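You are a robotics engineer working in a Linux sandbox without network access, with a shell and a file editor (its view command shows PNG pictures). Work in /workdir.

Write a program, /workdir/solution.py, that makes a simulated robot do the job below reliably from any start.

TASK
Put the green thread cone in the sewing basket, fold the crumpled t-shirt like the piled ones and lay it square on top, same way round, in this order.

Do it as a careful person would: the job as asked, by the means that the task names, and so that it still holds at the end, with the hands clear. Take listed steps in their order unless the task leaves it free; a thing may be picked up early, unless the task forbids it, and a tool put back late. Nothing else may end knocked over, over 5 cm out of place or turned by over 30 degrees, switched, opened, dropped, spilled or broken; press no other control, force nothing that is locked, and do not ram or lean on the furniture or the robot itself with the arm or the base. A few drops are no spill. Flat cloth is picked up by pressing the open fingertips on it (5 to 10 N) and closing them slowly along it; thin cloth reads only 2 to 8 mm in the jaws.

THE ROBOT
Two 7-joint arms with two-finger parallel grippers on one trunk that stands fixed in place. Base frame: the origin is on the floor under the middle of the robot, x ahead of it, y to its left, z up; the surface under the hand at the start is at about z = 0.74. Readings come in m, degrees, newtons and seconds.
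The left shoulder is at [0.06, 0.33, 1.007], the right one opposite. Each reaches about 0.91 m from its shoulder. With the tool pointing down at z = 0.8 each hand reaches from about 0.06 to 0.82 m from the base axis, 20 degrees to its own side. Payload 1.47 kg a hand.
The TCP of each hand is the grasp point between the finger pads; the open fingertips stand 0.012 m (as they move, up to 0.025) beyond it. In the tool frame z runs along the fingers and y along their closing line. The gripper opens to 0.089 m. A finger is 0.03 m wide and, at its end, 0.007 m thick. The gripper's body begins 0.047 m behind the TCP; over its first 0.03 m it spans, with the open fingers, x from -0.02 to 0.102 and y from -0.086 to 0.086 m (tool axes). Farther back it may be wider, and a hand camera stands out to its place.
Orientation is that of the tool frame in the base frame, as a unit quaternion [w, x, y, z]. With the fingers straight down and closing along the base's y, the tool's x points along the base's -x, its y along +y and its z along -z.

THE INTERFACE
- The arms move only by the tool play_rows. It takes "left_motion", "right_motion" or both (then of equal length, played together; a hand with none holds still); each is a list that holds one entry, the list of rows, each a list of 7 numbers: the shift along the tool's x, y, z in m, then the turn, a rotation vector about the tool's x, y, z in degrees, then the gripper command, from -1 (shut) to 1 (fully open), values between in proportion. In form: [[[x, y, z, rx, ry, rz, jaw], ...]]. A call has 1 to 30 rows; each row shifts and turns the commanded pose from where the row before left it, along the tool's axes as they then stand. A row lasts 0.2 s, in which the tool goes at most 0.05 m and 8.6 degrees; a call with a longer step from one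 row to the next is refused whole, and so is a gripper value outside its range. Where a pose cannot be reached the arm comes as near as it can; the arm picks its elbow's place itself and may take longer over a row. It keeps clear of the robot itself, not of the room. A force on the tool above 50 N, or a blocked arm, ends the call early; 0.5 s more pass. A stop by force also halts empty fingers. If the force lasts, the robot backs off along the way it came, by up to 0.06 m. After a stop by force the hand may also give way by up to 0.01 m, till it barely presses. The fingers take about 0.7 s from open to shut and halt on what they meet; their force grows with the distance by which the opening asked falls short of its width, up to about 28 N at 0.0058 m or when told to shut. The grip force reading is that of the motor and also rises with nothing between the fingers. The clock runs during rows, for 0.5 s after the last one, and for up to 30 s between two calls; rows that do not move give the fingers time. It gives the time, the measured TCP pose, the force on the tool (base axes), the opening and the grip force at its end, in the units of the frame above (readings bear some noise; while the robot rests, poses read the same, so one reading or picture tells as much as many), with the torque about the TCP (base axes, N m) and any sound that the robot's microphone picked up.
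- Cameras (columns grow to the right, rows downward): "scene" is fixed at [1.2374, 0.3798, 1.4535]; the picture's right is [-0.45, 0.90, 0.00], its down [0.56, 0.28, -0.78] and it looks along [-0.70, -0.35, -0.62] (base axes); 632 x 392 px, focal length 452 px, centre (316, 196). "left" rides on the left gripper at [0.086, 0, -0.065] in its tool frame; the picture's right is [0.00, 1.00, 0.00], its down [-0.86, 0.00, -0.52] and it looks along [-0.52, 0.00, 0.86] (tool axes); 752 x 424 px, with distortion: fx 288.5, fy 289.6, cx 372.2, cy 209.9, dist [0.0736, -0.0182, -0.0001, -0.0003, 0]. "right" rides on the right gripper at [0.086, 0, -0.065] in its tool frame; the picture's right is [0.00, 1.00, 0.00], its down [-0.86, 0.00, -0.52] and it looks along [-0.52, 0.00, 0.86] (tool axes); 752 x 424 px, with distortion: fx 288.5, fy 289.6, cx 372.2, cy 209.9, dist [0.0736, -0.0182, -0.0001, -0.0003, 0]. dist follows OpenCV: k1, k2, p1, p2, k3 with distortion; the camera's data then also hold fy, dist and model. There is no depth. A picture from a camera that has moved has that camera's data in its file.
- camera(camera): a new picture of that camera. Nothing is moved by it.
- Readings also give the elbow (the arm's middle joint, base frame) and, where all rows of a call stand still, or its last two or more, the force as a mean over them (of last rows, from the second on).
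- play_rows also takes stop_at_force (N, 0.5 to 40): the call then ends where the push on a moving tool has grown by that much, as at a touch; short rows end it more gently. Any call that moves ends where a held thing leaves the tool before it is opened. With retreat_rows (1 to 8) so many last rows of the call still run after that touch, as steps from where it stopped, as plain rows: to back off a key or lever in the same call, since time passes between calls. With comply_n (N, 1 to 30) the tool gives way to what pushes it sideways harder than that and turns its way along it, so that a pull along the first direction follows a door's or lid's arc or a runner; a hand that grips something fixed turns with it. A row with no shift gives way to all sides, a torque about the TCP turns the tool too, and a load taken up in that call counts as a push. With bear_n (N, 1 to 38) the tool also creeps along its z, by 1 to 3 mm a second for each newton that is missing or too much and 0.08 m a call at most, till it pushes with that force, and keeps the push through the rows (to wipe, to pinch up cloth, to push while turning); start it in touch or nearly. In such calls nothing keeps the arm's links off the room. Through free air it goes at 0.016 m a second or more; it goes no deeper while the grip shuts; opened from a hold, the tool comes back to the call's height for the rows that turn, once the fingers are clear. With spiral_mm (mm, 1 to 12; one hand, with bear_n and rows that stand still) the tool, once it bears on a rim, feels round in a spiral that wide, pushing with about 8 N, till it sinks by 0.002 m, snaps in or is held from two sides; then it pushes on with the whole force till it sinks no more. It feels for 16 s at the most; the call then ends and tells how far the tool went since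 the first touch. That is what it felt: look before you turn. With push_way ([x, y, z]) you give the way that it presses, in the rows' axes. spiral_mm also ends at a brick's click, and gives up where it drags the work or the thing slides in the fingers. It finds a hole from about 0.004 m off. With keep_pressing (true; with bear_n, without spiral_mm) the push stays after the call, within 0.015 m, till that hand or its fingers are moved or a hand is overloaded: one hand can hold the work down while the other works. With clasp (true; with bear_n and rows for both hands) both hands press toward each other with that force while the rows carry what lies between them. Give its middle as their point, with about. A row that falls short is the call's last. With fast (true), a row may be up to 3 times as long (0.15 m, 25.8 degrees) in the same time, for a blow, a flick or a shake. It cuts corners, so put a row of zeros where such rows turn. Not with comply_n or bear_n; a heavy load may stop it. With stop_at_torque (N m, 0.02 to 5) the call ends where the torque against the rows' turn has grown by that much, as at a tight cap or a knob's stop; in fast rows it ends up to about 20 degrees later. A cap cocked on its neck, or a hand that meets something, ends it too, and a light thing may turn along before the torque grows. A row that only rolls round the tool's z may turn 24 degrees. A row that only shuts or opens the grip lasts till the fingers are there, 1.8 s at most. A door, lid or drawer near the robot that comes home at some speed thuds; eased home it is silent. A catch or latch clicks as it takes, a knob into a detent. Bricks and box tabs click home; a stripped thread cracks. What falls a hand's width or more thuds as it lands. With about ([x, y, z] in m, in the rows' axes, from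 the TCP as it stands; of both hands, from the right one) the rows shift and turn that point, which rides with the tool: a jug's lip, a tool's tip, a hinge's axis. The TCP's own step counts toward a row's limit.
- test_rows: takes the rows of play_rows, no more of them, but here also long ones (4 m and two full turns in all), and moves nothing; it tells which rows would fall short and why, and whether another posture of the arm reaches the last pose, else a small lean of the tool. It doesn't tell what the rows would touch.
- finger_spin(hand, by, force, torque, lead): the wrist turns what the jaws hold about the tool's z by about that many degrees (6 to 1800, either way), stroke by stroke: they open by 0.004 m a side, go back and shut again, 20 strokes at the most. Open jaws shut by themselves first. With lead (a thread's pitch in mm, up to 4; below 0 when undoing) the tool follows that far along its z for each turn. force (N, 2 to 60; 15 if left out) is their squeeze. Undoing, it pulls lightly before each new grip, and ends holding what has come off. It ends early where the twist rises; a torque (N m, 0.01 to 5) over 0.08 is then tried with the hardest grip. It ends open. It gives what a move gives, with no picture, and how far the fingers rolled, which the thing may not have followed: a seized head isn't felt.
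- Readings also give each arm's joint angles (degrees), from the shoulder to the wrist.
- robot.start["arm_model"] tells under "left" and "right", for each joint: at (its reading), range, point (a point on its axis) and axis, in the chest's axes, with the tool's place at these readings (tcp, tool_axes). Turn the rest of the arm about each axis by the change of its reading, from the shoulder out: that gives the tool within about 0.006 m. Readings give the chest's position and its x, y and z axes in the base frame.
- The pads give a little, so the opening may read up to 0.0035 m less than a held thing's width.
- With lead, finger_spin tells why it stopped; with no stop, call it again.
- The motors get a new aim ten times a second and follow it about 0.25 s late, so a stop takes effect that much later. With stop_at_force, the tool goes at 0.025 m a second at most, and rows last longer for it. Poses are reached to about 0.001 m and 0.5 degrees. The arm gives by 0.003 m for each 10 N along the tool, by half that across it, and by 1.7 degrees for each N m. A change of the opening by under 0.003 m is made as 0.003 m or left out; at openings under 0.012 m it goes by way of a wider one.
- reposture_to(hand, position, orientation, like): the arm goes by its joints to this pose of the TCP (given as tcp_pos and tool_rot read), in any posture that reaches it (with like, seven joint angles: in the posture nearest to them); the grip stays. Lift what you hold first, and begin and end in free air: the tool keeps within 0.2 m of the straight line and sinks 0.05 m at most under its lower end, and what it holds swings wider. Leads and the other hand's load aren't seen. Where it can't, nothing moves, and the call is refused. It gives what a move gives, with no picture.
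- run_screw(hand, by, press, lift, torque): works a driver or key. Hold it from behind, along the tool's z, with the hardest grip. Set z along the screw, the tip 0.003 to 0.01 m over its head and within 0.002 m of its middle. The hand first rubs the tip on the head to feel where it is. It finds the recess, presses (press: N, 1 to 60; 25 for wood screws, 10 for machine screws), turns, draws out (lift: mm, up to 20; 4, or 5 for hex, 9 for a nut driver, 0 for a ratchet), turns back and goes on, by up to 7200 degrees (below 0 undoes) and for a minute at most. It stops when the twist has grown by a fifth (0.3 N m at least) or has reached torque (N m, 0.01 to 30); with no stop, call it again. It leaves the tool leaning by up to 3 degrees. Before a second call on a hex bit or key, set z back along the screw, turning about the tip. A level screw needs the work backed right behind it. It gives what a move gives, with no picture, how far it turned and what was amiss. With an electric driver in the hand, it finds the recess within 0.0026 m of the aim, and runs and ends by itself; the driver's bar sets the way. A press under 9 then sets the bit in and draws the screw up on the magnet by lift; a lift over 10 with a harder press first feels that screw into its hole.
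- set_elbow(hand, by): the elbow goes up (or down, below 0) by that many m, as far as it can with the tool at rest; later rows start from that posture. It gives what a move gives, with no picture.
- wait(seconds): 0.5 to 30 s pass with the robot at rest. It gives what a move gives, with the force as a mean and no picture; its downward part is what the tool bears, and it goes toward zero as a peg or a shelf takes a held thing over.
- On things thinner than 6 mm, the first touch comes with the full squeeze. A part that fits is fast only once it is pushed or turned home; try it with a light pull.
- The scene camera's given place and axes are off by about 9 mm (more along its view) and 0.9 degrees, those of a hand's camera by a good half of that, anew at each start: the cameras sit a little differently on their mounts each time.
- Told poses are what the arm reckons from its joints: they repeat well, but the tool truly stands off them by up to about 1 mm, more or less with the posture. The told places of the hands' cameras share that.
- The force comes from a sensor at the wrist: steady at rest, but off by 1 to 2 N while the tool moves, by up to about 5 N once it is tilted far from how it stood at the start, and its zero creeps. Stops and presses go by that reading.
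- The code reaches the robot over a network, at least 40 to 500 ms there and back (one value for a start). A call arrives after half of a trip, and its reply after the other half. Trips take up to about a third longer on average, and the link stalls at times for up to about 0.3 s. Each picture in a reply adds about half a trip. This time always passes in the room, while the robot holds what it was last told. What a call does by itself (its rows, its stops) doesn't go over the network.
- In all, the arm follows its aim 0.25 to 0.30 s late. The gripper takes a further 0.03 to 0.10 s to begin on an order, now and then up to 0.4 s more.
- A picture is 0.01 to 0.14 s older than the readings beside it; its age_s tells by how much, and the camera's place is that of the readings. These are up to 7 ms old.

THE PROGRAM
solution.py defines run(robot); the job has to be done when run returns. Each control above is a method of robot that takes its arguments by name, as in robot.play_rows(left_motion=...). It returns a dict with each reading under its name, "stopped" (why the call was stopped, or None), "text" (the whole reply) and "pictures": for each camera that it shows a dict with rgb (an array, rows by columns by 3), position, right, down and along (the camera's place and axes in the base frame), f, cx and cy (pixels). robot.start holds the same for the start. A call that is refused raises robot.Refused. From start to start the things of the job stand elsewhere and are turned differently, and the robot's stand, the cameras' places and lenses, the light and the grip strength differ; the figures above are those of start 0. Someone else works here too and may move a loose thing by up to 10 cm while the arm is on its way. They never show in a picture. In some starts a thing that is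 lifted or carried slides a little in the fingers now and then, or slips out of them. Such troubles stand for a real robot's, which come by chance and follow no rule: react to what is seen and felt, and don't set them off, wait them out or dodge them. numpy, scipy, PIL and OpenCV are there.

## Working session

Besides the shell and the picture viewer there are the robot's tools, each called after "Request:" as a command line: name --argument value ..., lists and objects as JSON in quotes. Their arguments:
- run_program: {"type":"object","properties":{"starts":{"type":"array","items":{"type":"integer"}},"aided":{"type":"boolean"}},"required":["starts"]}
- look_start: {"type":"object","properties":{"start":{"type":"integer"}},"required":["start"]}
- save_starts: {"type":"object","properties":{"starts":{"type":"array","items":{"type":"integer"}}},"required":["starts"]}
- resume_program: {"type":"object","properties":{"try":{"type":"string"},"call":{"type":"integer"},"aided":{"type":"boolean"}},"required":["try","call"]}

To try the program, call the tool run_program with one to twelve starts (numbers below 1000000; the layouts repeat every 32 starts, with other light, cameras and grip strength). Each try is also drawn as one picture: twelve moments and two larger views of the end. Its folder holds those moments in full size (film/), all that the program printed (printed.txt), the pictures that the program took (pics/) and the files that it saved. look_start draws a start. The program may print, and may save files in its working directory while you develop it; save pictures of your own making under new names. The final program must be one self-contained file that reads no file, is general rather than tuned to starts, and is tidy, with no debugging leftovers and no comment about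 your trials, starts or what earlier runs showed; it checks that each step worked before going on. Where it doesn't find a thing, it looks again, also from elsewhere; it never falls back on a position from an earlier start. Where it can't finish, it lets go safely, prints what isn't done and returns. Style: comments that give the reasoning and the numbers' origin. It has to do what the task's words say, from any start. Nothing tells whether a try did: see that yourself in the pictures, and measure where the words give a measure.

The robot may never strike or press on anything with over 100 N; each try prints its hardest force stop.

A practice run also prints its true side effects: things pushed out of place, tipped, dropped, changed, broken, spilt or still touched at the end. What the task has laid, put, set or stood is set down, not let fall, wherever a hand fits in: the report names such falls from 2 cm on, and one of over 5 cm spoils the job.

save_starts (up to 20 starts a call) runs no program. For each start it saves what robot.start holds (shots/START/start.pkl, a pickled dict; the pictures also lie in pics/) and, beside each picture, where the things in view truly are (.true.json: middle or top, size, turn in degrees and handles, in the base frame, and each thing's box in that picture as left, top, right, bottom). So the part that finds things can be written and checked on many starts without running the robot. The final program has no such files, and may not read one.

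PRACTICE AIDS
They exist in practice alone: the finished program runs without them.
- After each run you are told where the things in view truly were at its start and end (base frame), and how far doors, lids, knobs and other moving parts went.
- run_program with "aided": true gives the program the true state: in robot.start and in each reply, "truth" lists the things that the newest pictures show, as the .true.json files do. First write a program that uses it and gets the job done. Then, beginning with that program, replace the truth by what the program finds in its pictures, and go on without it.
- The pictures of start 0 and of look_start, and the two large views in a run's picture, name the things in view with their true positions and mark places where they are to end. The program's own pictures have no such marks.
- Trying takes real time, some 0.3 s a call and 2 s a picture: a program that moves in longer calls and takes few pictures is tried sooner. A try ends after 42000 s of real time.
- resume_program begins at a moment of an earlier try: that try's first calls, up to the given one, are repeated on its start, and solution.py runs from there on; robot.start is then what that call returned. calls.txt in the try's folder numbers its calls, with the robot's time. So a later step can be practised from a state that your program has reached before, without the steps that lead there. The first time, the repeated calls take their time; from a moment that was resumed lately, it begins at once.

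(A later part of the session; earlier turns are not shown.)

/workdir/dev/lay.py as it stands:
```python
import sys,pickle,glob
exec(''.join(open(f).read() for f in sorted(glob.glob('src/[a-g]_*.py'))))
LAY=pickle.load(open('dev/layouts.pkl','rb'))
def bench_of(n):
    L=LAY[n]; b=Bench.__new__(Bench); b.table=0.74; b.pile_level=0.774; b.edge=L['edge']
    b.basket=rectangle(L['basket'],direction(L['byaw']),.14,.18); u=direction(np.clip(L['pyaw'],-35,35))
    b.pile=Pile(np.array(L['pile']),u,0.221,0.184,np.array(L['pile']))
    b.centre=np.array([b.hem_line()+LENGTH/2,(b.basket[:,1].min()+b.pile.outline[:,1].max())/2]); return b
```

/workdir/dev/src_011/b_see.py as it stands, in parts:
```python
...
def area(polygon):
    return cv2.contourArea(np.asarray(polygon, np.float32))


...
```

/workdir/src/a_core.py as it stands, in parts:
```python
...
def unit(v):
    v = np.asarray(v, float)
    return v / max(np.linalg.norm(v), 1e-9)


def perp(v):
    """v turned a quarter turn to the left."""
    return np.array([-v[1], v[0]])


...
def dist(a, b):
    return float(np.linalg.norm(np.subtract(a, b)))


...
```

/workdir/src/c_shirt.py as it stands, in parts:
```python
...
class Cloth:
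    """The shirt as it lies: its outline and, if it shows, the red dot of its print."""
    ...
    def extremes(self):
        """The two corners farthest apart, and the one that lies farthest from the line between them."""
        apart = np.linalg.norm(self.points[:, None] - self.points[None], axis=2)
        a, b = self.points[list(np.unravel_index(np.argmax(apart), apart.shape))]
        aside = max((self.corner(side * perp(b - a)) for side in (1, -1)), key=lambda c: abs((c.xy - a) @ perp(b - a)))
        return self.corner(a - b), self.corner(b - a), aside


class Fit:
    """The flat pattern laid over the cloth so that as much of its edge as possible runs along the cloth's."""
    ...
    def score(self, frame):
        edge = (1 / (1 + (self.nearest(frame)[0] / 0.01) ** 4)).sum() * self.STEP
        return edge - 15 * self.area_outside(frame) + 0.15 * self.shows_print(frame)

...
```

View /workdir/dev/v.png

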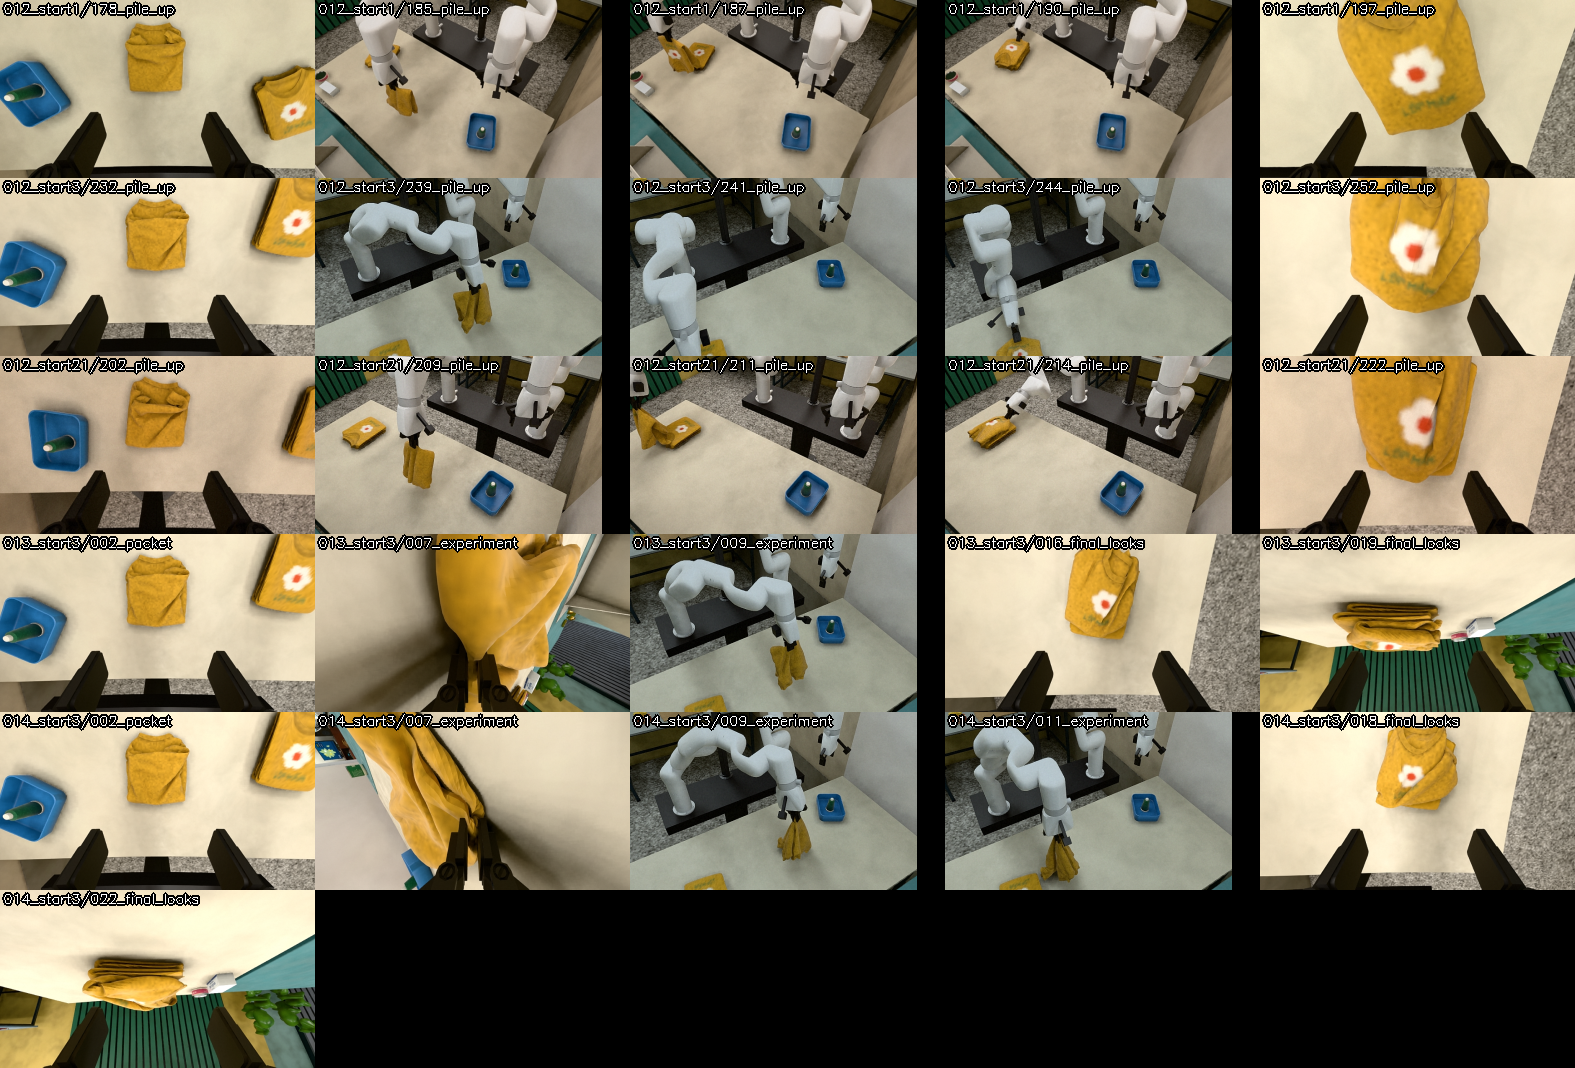

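```bash
cd /workdir && cat dev/ds.py dev/e3.py dev/e4.py dev/e5.py; python3 dev/seq.py 012 0 4 7 10 13 16 27 -m 10 -s 0.52
```

```text
# cache: cloth outlines + truth for all spreading pictures of some runs
import sys,pickle,glob
exec(''.join(open(f).read() for f in sorted(glob.glob('src/[a-d]_*.py'))))
def cloth_of(f, height=0.005):
    p=pickle.load(open(f,'rb')); st=p[3]; b=Bench.__new__(Bench); b.__dict__.update({k:v for k,v in st.items() if k not in('at','pile')})
    b.pile=Pile.__new__(Pile); b.pile.__dict__.update(st['pile'])
    v=View(p[0],st['fix']['right']); t=[t for t in p[1] or [] if t['name']=='yellow t-shirt'][0]
    return b.cloth_in(v,height),t,b,v
if __name__=='__main__':
  out={}
  for run in sys.argv[1:]:
    for f in sorted(glob.glob(f'runs/{run}_start*/*_run.pkl')):
      try: c,t,b,v=cloth_of(f)
      except Exception as e: continue
      if c is None or not v.shows(c.outline,0.745): continue
      out[f]=(c.outline,c.dot,np.array(t['own_corners']+[t['neck']])[:,:2])
  pickle.dump(out,open('dev/ds.pkl','wb')); print(len(out))
import sys,pickle,glob
exec(''.join(open(f).read() for f in sorted(glob.glob('src/[a-f]_*.py'))))
D=pickle.load(open('dev/ds.pkl','rb'))
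from scipy.signal import find_peaks
def peaks(c):
    n=len(c.shares); s=np.tile(c.shares,3); 
    i=[k-n for k in find_peaks(-s,prominence=0.025)[0] if n<=k<2*n and s[k]<0.42]
    j=[k-n for k in find_peaks(s,prominence=0.03)[0] if n<=k<2*n and s[k]>0.57]
    return i,j
ims=[]
for f,(o,dot,C) in D.items():
    c=Cloth(o,dot); a,b,ap=c.extremes()
    if not 0.055<area(o)<0.115: continue
    ft=Fit(c)
    if ft.shows_hem() or ft.score(ft.frame)>0.62: continue
    m=np.full((130,180,3),255,np.uint8); cen=(o.min(0)+o.max(0))/2; px=lambda q:(int(90-(q[1]-cen[1])*300),int(68-(q[0]-cen[0])*300))
    cv2.fillPoly(m,[np.array([px(q) for q in o])],(120,210,240))
    for k,q in enumerate(C): cv2.circle(m,px(q),3,[(0,0,255),(0,0,255),(255,0,0),(255,0,0),(0,160,0)][k],-1)
    i,j=peaks(c)
    for k in i: cv2.circle(m,px(c.points[k]),6,(0,0,0),1); cv2.putText(m,'%d'%(100*c.shares[k]),tuple(np.add(px(c.points[k]-0.05*c.inwards[k]*0),(6,-3))),0,0.3,(0,0,0),1)
    for k in j: cv2.drawMarker(m,px(c.points[k]),(200,0,200),cv2.MARKER_TILTED_CROSS,7,1)
    cv2.putText(m,f[6:8]+' '+f[14:-8]+' %.2f'%ft.score(ft.frame),(0,127),0,0.35,(0,0,0),1); ims.append(m)
cols=10
while len(ims)%cols: ims.append(ims[0]*0)
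cv2.imwrite('dev/v.png',np.vstack([np.hstack(ims[i:i+cols]) for i in range(0,len(ims),cols)]))
exec(open('dev/lay.py').read())
def mx(f,lean,sm):
    far=0.55
    while any(span(h,pose(f.place((far,SIDE[h]*0.145)),0.74+0.44,180,lean*unit(f.place((far,SIDE[h]*0.145))-SHOULDER[h][:2])))>sm for h in HANDS): far-=0.005
    return far
for n in range(32):
    b=bench_of(n); f=b.folding_place()
    print(n,'edge %.2f y0 %5.2f gap %.2f'%(b.edge,b.centre[1],b.basket[:,1].min()-b.pile.outline[:,1].max()),'pile',b.pile.centre.round(2),'%3.0f'%heading(b.pile.up),'basket',middle(b.basket).round(2),'place',f.origin.round(2),'%3.0f'%f.angle,'far %.2f %.2f %.2f'%(mx(f,70,0.62),mx(f,95,0.625),mx(f,95,0.64)))
exec(open('dev/lay.py').read())
rows=[]
for n in range(32):
    b=bench_of(n); p=b.pile; left=perp(p.up); S=SHOULDER['left'][:2]
    FL=p.centre+0.08*p.up+0.06*left; NL=p.centre-0.09*p.up+0.06*left; NR=NL-0.12*left
    need=next((d for d in np.arange(0,0.5,0.01) if dist(FL+d*left,S)<0.88),9)
    rows.append((dist(FL,S),'%2d edge %.2f pile %s %3.0f FL %.2f NL %.2f NR-right %.2f lateral %.2f -> %s gap to edge %.2f'%(n,b.edge,p.centre.round(2),heading(p.up),dist(FL,S),dist(NL,S),dist(NR,SHOULDER['right'][:2]),need,(p.centre+min(need,0.5)*left).round(2),(p.outline+min(need,.5)*left)[:,0].min()-b.edge)))
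for r in sorted(rows): print(r[1])
```

View /workdir/dev/v.png

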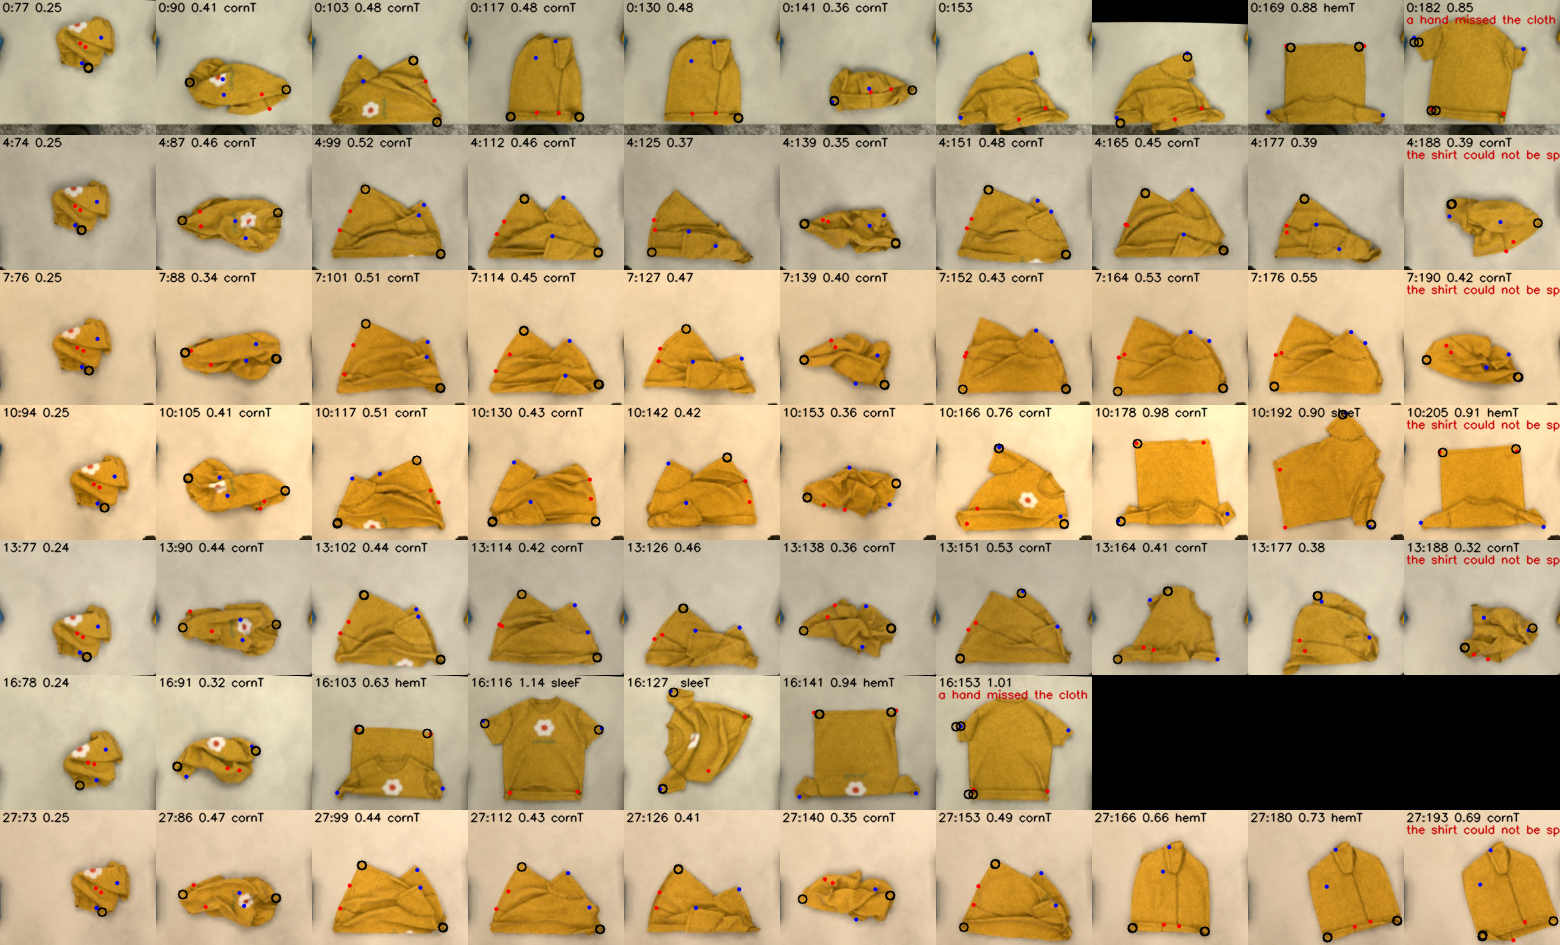

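```bash
cd /workdir && grep -n -B14 -A12 'stopped.*force\|blocked' runs/012_start22/log.txt | grep -v "as much as" | cut -c1-260 | head -70; grep -c . runs/012_start22/log.txt; grep SURVEY runs/012_start22/log.txt | cut -c1-700
```

```text
52-65 came find:980 right [([[0.582, -0.178, 0.741], [0.57, -0.2, 0.741], [0.612, -0.257, 0.741], [0.508, -0.19, 0.747]], [0.65, -0.209, 0.75], 0.23)]
53-67 play go_alone:712 t=93.6 r=2 l[0.458 0.138 1.306] F[ 0.4 -0.4  0.6] w0.0888 j[ 13 -10  15  77  -6  93  26] r[ 0.419 -0.548  1.064] F[-0.1 -0.2  0. ] w0.0888 j[-28 -12  -2 113  -1  78  -6]
54-68 came find:980 left [([[0.582, -0.178, 0.741], [0.57, -0.2, 0.741], [0.612, -0.257, 0.741], [0.508, -0.19, 0.747]], [0.65, -0.209, 0.75], 0.23)]
55-70 play go_alone:712 t=96.9 r=2 l[0.42  0.3   1.065] F[-0.2  0.3  0.7] w0.0888 j[  4 -23   1 123   0  80  29] r[ 0.325 -0.361  1.014] F[0. 0. 0.] w0.0888 j[-16 -57   6 156   8  68 -15]
56-71 came find:985 right [([[0.582, -0.178, 0.741], [0.57, -0.2, 0.741], [0.612, -0.257, 0.741], [0.508, -0.19, 0.747]], [0.65, -0.209, 0.75], 0.23)]
57-73 play go_alone:712 t=102.8 r=4 l[ 0.374 -0.369  0.881] F[0.5 0.4 0.3] w0.0759 j[ 53  55  24  59 -25  50  11] r[ 0.42  -0.548  1.064] F[ 0.2  0.1 -0.1] w0.0888 j[-29 -12  -2 113   0  78  -6]
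58-74 came carry:1036 left [([[0.582, -0.178, 0.741], [0.57, -0.2, 0.741], [0.612, -0.257, 0.741], [0.508, -0.19, 0.747]], [0.65, -0.209, 0.75], 0.23)]
59-75 play carry:1039 t=104.5 r=1 l[ 0.374 -0.369  0.861] F[0.5 0.9 0.4] w0.0759 j[ 53  56  24  60 -25  48  11]
60-76 play carry:1040 t=108.9 r=3 l[ 0.373 -0.369  0.791] F[0.9 0.6 1.2] w0.0759 j[ 53  61  21  62 -27  41  13]
61-77 play carry:1042 t=110.8 r=2 l[ 0.373 -0.369  0.79 ] F[0.7 0.2 0.4] w0.0423 j[ 53  62  21  62 -27  41  12]
62-78 play carry:1046 t=116.4 r=5 l[0.528 0.212 0.88 ] F[ 0.5 -0.1  0.3] w0.0423 j[  4  -1   9 141   6  20 -13]
63-79 came follow_basket:1060 left [([[0.582, -0.178, 0.741], [0.57, -0.2, 0.741], [0.612, -0.257, 0.741], [0.508, -0.19, 0.747]], [0.65, -0.209, 0.75], 0.23)]
64-80 play carry:1052 t=118.2 r=2 l[0.528 0.212 0.82 ] F[0.5 0.1 0.8] w0.0423 j[  5   8   9 143   5   9 -12]
65-81 play carry:1053 t=120.5 r=2 l[0.528 0.212 0.794] F[ 0.  -0.2  1.7] w0.0423 j[  5  13   9 143   5   5 -12] 
67-82 play carry:1055 t=123.0 r=2 l[0.528 0.213 0.891] F[ 0.3 -0.1  1.1] w0.0667 j[  4  -2  10 140   7  22 -13]
68-84 play go_alone:712 t=126.3 r=2 l[0.419 0.302 1.064] F[0.4 0.4 0.9] w0.0867 j[ -6 -24   8 124   4  79  26] r[ 0.415 -0.277  1.312] F[-0.1  0.3 -0.3] w0.0888 j[-14 -23  15  84   6 100   2]
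69-85 came find:980 right [([[0.582, -0.178, 0.741], [0.57, -0.2, 0.741], [0.612, -0.257, 0.741], [0.508, -0.19, 0.747]], [0.65, -0.209, 0.75], 0.23)]
70-87 play go_alone:712 t=130.1 r=2 l[0.467 0.225 1.011] F[ 0.4 -0.2  1.2] w0.0867 j[  1 -24  14 138   2  48  14] r[ 0.42  -0.548  1.064] F[-0.1 -0.1 -0.2] w0.0888 j[-28 -11  -3 113  -1  78  -5]
71-88 came find:985 left [([[0.582, -0.178, 0.741], [0.57, -0.2, 0.741], [0.612, -0.257, 0.741], [0.508, -0.19, 0.747]], [0.65, -0.209, 0.75], 0.23)]
72-90 play go_alone:712 t=132.8 r=1 l[0.466 0.216 1.152] F[ 0.6 -0.2  1.2] w0.0867 j[  1 -24  13 115   1  71  14] r[ 0.42  -0.547  1.064] F[ 0.1  0.  -0.2] w0.0888 j[-28 -12  -3 113  -1  78  -5]
73-91 came run:1076 left [([[0.582, -0.178, 0.741], [0.57, -0.2, 0.741], [0.612, -0.257, 0.741], [0.508, -0.19, 0.747]], [0.65, -0.209, 0.75], 0.23)]
74-93 play go_alone:712 t=136.9 r=2 l[0.419 0.302 1.064] F[0.3 0.4 0.9] w0.0867 j[ -6 -24   8 124   4  80  26] r[ 0.495 -0.177  1.291] F[0.1 0.3 0. ] w0.0888 j[-8 -5 28 72 -4 95 20]
75-94 repo untwist:288 t=138.5 r=1 r[ 0.495 -0.177  1.292] F[0.1 0.1 0. ] w0.0888 j[15 -4  7 72 -6 96 21]
76-95 came run:1281 right [([[0.582, -0.178, 0.741], [0.57, -0.2, 0.741], [0.612, -0.257, 0.741], [0.508, -0.19, 0.747]], [0.65, -0.209, 0.75], 0.23)]
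77-   FIT score 0.25 hem 0 sleeves 0 area 0.030 angle 144 face_up None [ 0.727 -0.446]
78-97 play go_alone:712 t=143.1 r=2 l[0.419 0.301 1.064] F[-0.2  0.5  0.6] w0.0867 j[ -6 -24   8 124   4  80  26] r[ 0.488 -0.219  0.915] F[ 0.3  0.1 -0.1] w0.0400 j[ 10  -2   5 128   0  54 103]
--
81-101 play pinch:795 t=148.2 r=25 r[ 0.489 -0.218  0.768] F[-0.8  0.2  5. ] w0.0023 j[ 10  16   4 135  -2  29 104]
82-102 play drag_out:1125 t=155.2 r=84 r[ 0.46  -0.381  0.789] F[0.1 0.1 0.1] w0.0023 j[ 14   9 -25 140  24  36 -10]
83-103 play release:806 t=157.4 r=20 r[ 0.459 -0.39   0.899] F[ 0.1  0.  -0.2] w0.0304 j[ 13  -6 -26 135   9  53   2]
84-105 play go_alone:712 t=160.8 r=2 l[0.419 0.301 1.064] F[0.4 0.3 0.3] w0.0867 j[ -6 -24   8 124   4  80  26] r[ 0.495 -0.178  1.292] F[ 0.   0.1 -0.2] w0.0888 j[25 -4 -2 72 -7 96 22]
85-106 came run:1281 right [([[0.394, -0.306, 0.742], [0.475, -0.287, 0.741], [0.465, -0.135, 0.741], [0.43, -0.139, 0.741]], [0.541, -0.036, 0.742], 0.38)]
86-   FIT score 0.41 hem 0 sleeves 0 area 0.049 angle 5 face_up None [ 0.152 -0.179]
87-   PAIR [151, 152] (8, [([0.0, -0.0, 176.0], [0.0, 0.0, 176.0]), ([0.0, 0.0, 186.0], [0.0, 0.0, 186.0])])
88-108 play pinch:788 t=166.2 r=15 l[ 0.499 -0.013  0.788] F[0.4 0.  0.7] w0.0400 j[ 16  32  24 107 -18  44  46] r[ 0.469 -0.376  0.786] F[ 0.1  0.1 -0.2] w0.0396 j[ 16   9 -22 141   7  31 -17]
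89-109 play press:782 t=168.0 r=24 l[ 0.499 -0.015  0.768] F[0.5 0.7 2.1] w0.0400 j[ 17  35  23 107 -20  42  47] r[ 0.47  -0.376  0.768] F[-0.2 -0.1  4.7] w0.0396 j[ 15  12 -21 141  10  28 -20]
90-110 play pinch:795 t=170.2 r=34 l[ 0.499 -0.015  0.768] F[-0.4  0.5  3.3] w0.0016 j[ 17  35  23 107 -20  42  47] r[ 0.47  -0.375  0.769] F[-0.1  0.7  5.9] w0.0032 j[ 16  12 -21 141  10  27 -19]
91-   TAKE corners True [array([ 0.47 , -0.386]), array([ 0.499, -0.005])]
92-111 play lift:1207 t=171.9 r=28 l[ 0.497 -0.029  0.896] F[0.7 0.  0.3] w0.0016 j[ 16  24  27 100 -12  58  43] r[ 0.47  -0.36   0.895] F[-0.1  0.  -0.2] w0.0028 j[ 18  -6 -22 136  -3  50  -8]
93-112 play lay:1220 t=175.7 r=47 l[ 0.744 -0.003  1.162] F[ 0.6 -0.8  1.1] w0.0016 j[ 16  35  20  55 -20  53  35] r[ 0.749 -0.344  1.162] F[ 0.2  0.2 -0.3] w0.0028 j[ 12  30 -24  56  18  73 -19]
94-113 play lay:1222 t=178.6 r=39 l[0.744 0.037 1.162] F[ 1.1 -2.8  1.3] w0.0016 j[  8  30  25  64 -20  50  33] r[ 0.749 -0.386  1.162] F[ 0.1  2.7 -0.4] w0.0028 j[  6  31 -23  53  20  74 -23] 
96-114 play lay:1227 t=183.1 r=56 l[0.34  0.031 0.778] F[ 0.9 -2.9  1.9] w0.0016 j[ 24   8  25 148 -87  23 130] r[ 0.351 -0.386  0.78 ] F[ 0.   2.2 -0.2] w0.0028 j[ 13 -10 -29 164   7  25 -32]
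97-115 play release:806 t=186.1 r=22 l[0.316 0.033 0.88 ] F[ 0.5 -0.3  1.4] w0.0297 j[ 33 -18  22 156 -40  25  91] r[ 0.35  -0.391  0.889] F[ 0.  -0.1  0. ] w0.0299 j[  6 -31 -24 158  -5  51 -22]
98-117 play go_alone:712 t=189.7 r=2 l[0.422 0.303 1.065] F[0.2 0.7 0.8] w0.0888 j[ 32 -24 -22 123  -9  81  38] r[ 0.496 -0.176  1.29 ] F[-0.1 -0.2  0.2] w0.0883 j[13 -5 10 73 -6 95 21]
99-118 repo untwist:288 t=191.3 r=1 l[0.42  0.299 1.064] F[0.2 0.1 0.3] w0.0888 j[  5 -23   0 123   0  80  30]
100-119 came run:1281 right [([[0.446, -0.375, 0.742], [0.509, -0.342, 0.747], [0.593, -0.126, 0.751], [0.486, -0.068, 0.741]], [0.385, -0.001, 0.743], 0.58)]
101-   FIT score 0.42 hem 0 sleeves 0 area 0.083 angle 89 face_up None [ 0.362 -0.42 ]
102-   PAIR [5, 87] (88, [([13.0, -38.0, 109.0], [13.0, -38.0, 109.0]), ([0.0, -0.0, 134.0], [0.0, 0.0, 134.0])])
103-121 play pinch:788 t=197.6 r=9 l[ 0.582 -0.292  0.788] F[1.2 0.6 1.4] w0.0396 j[ 35  66  22  64   3  16 -36] r[ 0.342 -0.39   0.785] F[ 0.   0.  -0.3] w0.0405 j[ -4 -12  -9 166  -4  26  37]
104-122 play press:782 t=199.2 r=13 l[ 0.582 -0.292  0.77 ] F[0.3 1.3 3.4] w0.0396 j[ 36  69  22  62   3  15 -36] r[ 0.343 -0.39   0.766] F[-0.4  0.5  4.8] w0.0405 j[ -4  -7  -9 166  -3  21  36]
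105-123 play pinch:795 t=200.6 r=19 l[ 0.581 -0.293  0.77 ] F[0.  0.  3.8] w0.0023 j[ 36  69  22  62   3  16 -36] r[ 0.344 -0.39   0.767] F[1.2 1.3 5.8] w0.0037 j[ -4  -7  -9 166  -3  21  36]
106-   TAKE corners True [array([ 0.592, -0.301]), array([ 0.333, -0.396])]
107-124 play lift:1207 t=203.7 r=41 l[ 0.532 -0.243  0.924] F[0.5 0.8 0.6] w0.0023 j[42 50  9 56  7 60 10] r[ 0.393 -0.451  0.923] F[-0.1  0.1 -0.3] w0.0037 j[  4 -24 -29 147   0  52 -13]
108-125 play lay:1220 t=207.6 r=50 l[ 0.745 -0.05   1.158] F[ 1.  -0.5  1.6] w0.0023 j[30 34 -2 59  7 42 25] r[ 0.75  -0.302  1.161] F[-0.3  0.2 -0.3] w0.0037 j[ 12  29 -23  57  27  72 -34]
109-126 play lay:1222 t=210.0 r=26 l[ 0.744 -0.023  1.157] F[ 1.2 -2.   1.4] w0.0023 j[27 30 -2 65  9 40 22] r[ 0.75  -0.33   1.162] F[-0.2  2.1 -0.8] w0.0037 j[  9  30 -23  55  28  74 -37] 
111-127 play lay:1227 t=214.4 r=62 l[ 0.338 -0.032  0.779] F[ 1.3 -1.9  1.9] w0.0023 j[ 69  14 -13 140 -71  21 123] r[ 0.353 -0.322  0.78 ] F[0.  1.9 0.6] w0.0037 j[ 18 -10 -19 165  -4  25 -23]
112-128 play release:806 t=217.4 r=22 l[ 0.315 -0.028  0.882] F[ 0.6 -0.5  1.3] w0.0297 j[ 70  -6  -8 144 -50  34 102] r[ 0.353 -0.324  0.889] F[-0.2  0.1  0. ] w0.0297 j[ 16 -31 -16 158  -9  52 -18]
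113-130 play go_alone:712 t=220.6 r=2 l[0.358 0.105 0.975] F[ 0.5 -0.1  0.8] w0.0651 j[ 64 -32 -20 147 -27  52  71] r[ 0.41  -0.263  1.068] F[-0.1  0.1 -0.3] w0.0655 j[ 17 -30  -5 130  -3  72  -1] 
114:   !! stopped in row 7 (left hand): the arm was blocked (forearm on something outside); the commanded pose is now the measured one
115:   TROUBLE stopped in row 7 (left hand): the arm was blocked (forearm on something outside); the commanded pose is now the measured one move go go_alone
116-131 play let_go:821 t=222.3 r=1 l[0.358 0.105 0.975] F[ 0.6 -0.2  1.2] w0.0851 j[ 64 -32 -20 147 -27  52  71]
117-132 repo let_go:822 t=224.5 r=2 l[0.42  0.3   1.065] F[0.6 0.2 0.7] w0.0851 j[  4 -23   0 123   0  79  30]
118-133 play let_go:821 t=226.1 r=1 r[ 0.41  -0.263  1.068] F[ 0.   0.2 -0.1] w0.0856 j[ 17 -30  -5 130  -3  72  -1]
119-134 repo let_go:822 t=228.1 r=1 r[ 0.42  -0.548  1.065] F[ 0.1  0.  -0.2] w0.0856 j[-29 -11  -2 113   0  78  -6]
120-136 play go_alone:712 t=231.9 r=2 l[0.42  0.3   1.065] F[0.4 0.8 0.6] w0.0883 j[  5 -23   0 124   0  79  30] r[ 0.496 -0.178  1.291] F[-0.1  0.5 -0.2] w0.0883 j[-9 -5 29 73 -4 95 19]
121-137 repo untwist:288 t=233.5 r=1 r[ 0.496 -0.178  1.291] F[-0.3  0.4  0.1] w0.0883 j[18 -4  4 72 -7 95 21]
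122-138 came run:1281 right [([[0.367, -0.203, 0.746], [0.352, -0.153, 0.748], [0.557, -0.185, 0.743], [0.644, -0.239, 0.772]], [0.64, -0.154, 0.749], 0.55)]
123-   FIT score 0.49 hem 0 sleeves 0 area 0.080 angle 54 face_up False [ 0.336 -0.417]
124-   PAIR [145, 142] (26, [([0.0, 0.0, 220.0], [0.0, 0.0, 220.0]), ([0.0, 0.0, 252.0], [0.0, 0.0, 252.0])])
125-140 play pinch:788 t=238.9 r=17 l[ 0.336 -0.034  0.787] F[0.2 0.5 0.9] w0.0396 j[ 22  18  31 131 -16  35 105] r[ 0.653 -0.221  0.787] F[-0.2  0.3  0. ] w0.0405 j[ 10  38   0  94   0  48 -62]
199
   SURVEY {'fix': {'left': [0.0, 0.0, 0.0, 0.0, 0.0, 0.0], 'right': [-0.0016, 0.001, 0.0027, -0.0148, -0.0041, 0.0057]}, 'table': 0.74, 'pile_level': 0.7738, 'pile': {'centre': [0.6678, -0.5864], 'up': [0.8944, -0.4472], 'length': 0.2182, 'width': 0.1816, 'dot': [0.652, -0.578], 'outline': [[0.806, -0.554], [0.6108, -0.4564], [0.5296, -0.6188], [0.7248, -0.7164]]}, 'basket': [[0.5553, 0.3227], [0.4116, 0.2183], [0.4942, 0.1047], [0.6379, 0.2092]], 'edge': 0.292, 'centre': [0.553, -0.1774]}
```

```bash
cd /workdir && cat > dev/e6.py <<'E'
import sys,pickle,glob
exec(''.join(open(f).read() for f in sorted(glob.glob('src/[a-d]_*.py'))))
D=pickle.load(open('dev/ds.pkl','rb'))
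from scipy.signal import find_peaks
def sleeve(c):
    P=c.points; n=len(P)
    hull=np.sort(cv2.convexHull(P.astype(np.float32),returnPoints=False)[:,0])
    best=[]
    for a,b in zip(hull,np.r_[hull[1:],hull[0]+n]):
        k=np.arange(a,b+1); depth=(P[k%n]-P[a])@perp(unit(P[b%n]-P[a]))
        m=k[np.argmax(depth)]; best.append((depth.max(),a,m,b))
    depth,a,m,b=max(best)
    step=-1 if dist(P[a],P[m%n])<dist(P[b%n],P[m%n]) else 1
    end=a if step<0 else b
    if depth<0.012 or dist(P[end%n],P[m%n])>0.13: return None,depth
    k=(end+step*np.arange(-3,28))%n
    i=k[np.argmin(c.shares[k]+0.0008*np.arange(len(k)))]
    return i,depth
ims=[];hit=miss=none=0
for f,(o,dot,C) in D.items():
    c=Cloth(o,dot); a,b,ap=c.extremes()
    if not 0.05<area(o)<0.125 or dist(a.xy,b.xy)<0.28: continue
    ft=Fit(c)
    if ft.score(ft.frame)>0.62: continue
    i,d=sleeve(c)
    m=np.full((110,150,3),255,np.uint8); cen=(o.min(0)+o.max(0))/2; px=lambda q:(int(75-(q[1]-cen[1])*250),int(55-(q[0]-cen[0])*250))
    cv2.fillPoly(m,[np.array([px(q) for q in o])],(120,210,240))
    for k,q in enumerate(C): cv2.circle(m,px(q),3,[(0,0,255),(0,0,255),(255,0,0),(255,0,0),(0,160,0)][k],-1)
    if i is None: none+=1
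    else:
        e=min(dist(c.points[i],q) for q in C[2:4]); hit+=e<0.04; miss+=e>=0.04
        cv2.circle(m,px(c.points[i]),7,(0,0,0),2)
    cv2.putText(m,f[6:8]+' '+f[14:-8]+' %.2f %d'%(ft.score(ft.frame),d*1000),(0,107),0,0.35,(0,0,0),1); ims.append(m)
print(hit,miss,none)
cols=11
while len(ims)%cols: ims.append(ims[0]*0)
cv2.imwrite('dev/v.png',np.vstack([np.hstack(ims[i:i+cols]) for i in range(0,len(ims),cols)]))
E
python3 dev/e6.py
```

```text
49 31 9
```

View /workdir/dev/v.png

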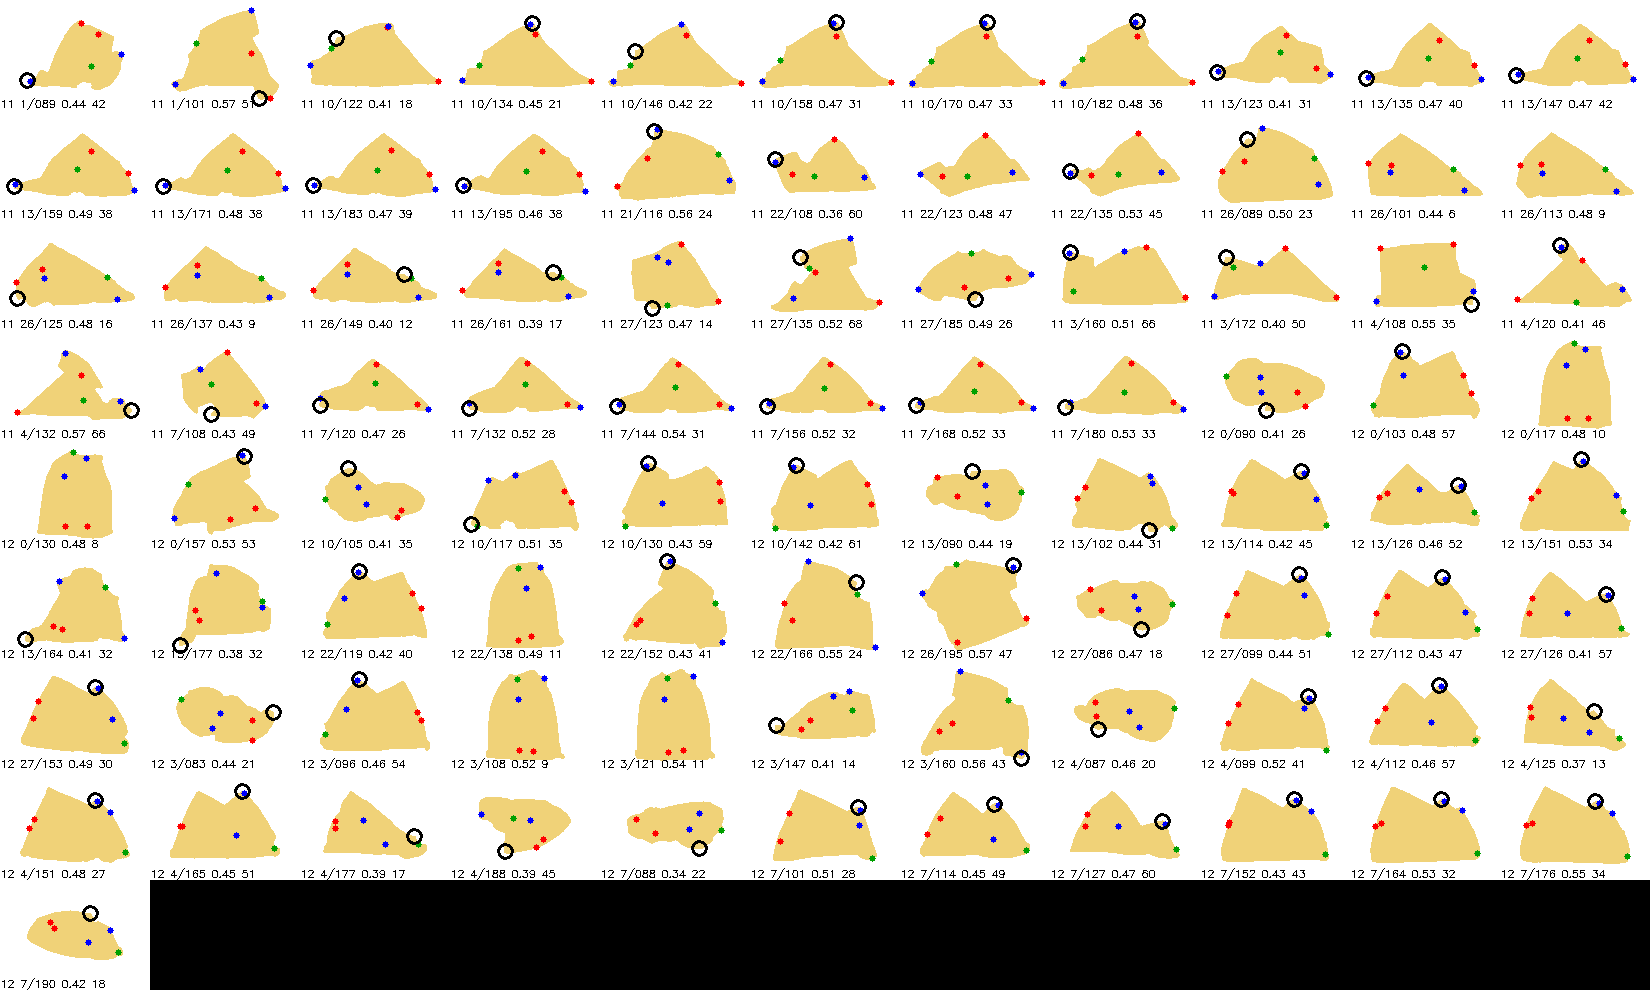

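```bash
cd /workdir && grep -h STRIP runs/012_start{1,3,21}/log.txt runs/015_start3/log.txt; python3 - <<'E'
import pickle,cv2,numpy as np
def g(f,x0,y0,x1,y1,s):
    m=pickle.load(open('runs/015_start3/'+f,'rb'))[0]['rgb'][y0:y1,x0:x1,::-1]
    return cv2.resize(np.ascontiguousarray(m),(520,440),interpolation=cv2.INTER_CUBIC)
a=[g('021_packet.pkl',240,20,500,240,2),g('027_lay_two.pkl',230,140,386,272,3),g('035_final_looks.pkl',230,10,520,255,2),g('038_final_looks.pkl',180,100,480,354,2)]
cv2.imwrite('dev/v.png',np.vstack([np.hstack(a[:2]),np.hstack(a[2:])]))
for f in ('002_packet','021_packet','027_lay_two','035_final_looks'):
    print([t for t in pickle.load(open('runs/015_start3/%s.pkl'%f,'rb'))[1] if t['name']=='yellow t-shirt'])
E
```

```text
   STRIP [0.329 0.019] -0.9 length 0.399 width 0.174
   STRIP [0.51  0.014] -0.4 length 0.212 width 0.179
   STRIP [0.326 0.016] -2.6 length 0.402 width 0.191
   STRIP [0.511 0.005] -1.1 length 0.214 width 0.191
   STRIP [0.408 0.008] -4.4 length 0.404 width 0.194
   STRIP [ 0.572 -0.007] -6.7 length 0.213 width 0.190
   STRIP [0.511 0.005] -0.9 length 0.214 width 0.191
   STRIP [0.593 0.018] 176.5 length 0.214 width 0.193
[{'name': 'yellow t-shirt', 'centre': [0.602, 0.005, 0.755], 'corners': [[0.725, 0.054, 0.742], [0.526, 0.102, 0.755], [0.523, -0.092, 0.756], [0.704, -0.076, 0.745]], 'top_z': 0.797, 'own_corners': [[0.669, -0.017, 0.761], [0.646, 0.031, 0.76], [0.621, -0.015, 0.75], [0.617, 0.039, 0.756]], 'lies_open': 0.27, 'neck': [0.72, 0.005, 0.743]}]
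[{'name': 'yellow t-shirt', 'centre': [0.503, 0.02, 0.753], 'corners': [[0.41, 0.11, 0.751], [0.399, -0.047, 0.759], [0.573, -0.082, 0.753], [0.59, 0.111, 0.756]], 'top_z': 0.793, 'own_corners': [[0.439, 0.048, 0.757], [0.456, -0.005, 0.75], [0.487, 0.041, 0.75], [0.487, -0.014, 0.754]], 'lies_open': 0.28, 'neck': [0.387, 0.027, 0.743]}]
[{'name': 'yellow t-shirt', 'centre': [0.419, 0.03, 0.907], 'corners': [[0.398, 0.136, 0.814], [0.349, -0.033, 0.869], [0.422, -0.072, 0.985], [0.461, 0.119, 0.83]], 'top_z': 1.013, 'own_corners': [[0.416, 0.121, 0.801], [0.409, -0.024, 0.857], [0.435, 0.046, 0.876], [0.422, 0.005, 0.871]], 'lies_open': 0.11, 'neck': [0.444, 0.026, 0.783]}]
[{'name': 'yellow t-shirt', 'centre': [0.65, -0.246, 0.798], 'corners': [[0.569, -0.148, 0.803], [0.546, -0.339, 0.798], [0.723, -0.354, 0.793], [0.742, -0.141, 0.774]], 'top_z': 0.826, 'own_corners': [[0.734, -0.168, 0.762], [0.682, -0.314, 0.801], [0.69, -0.254, 0.795], [0.724, -0.207, 0.783]], 'lies_open': 0.3, 'neck': [0.747, -0.268, 0.786]}]
```

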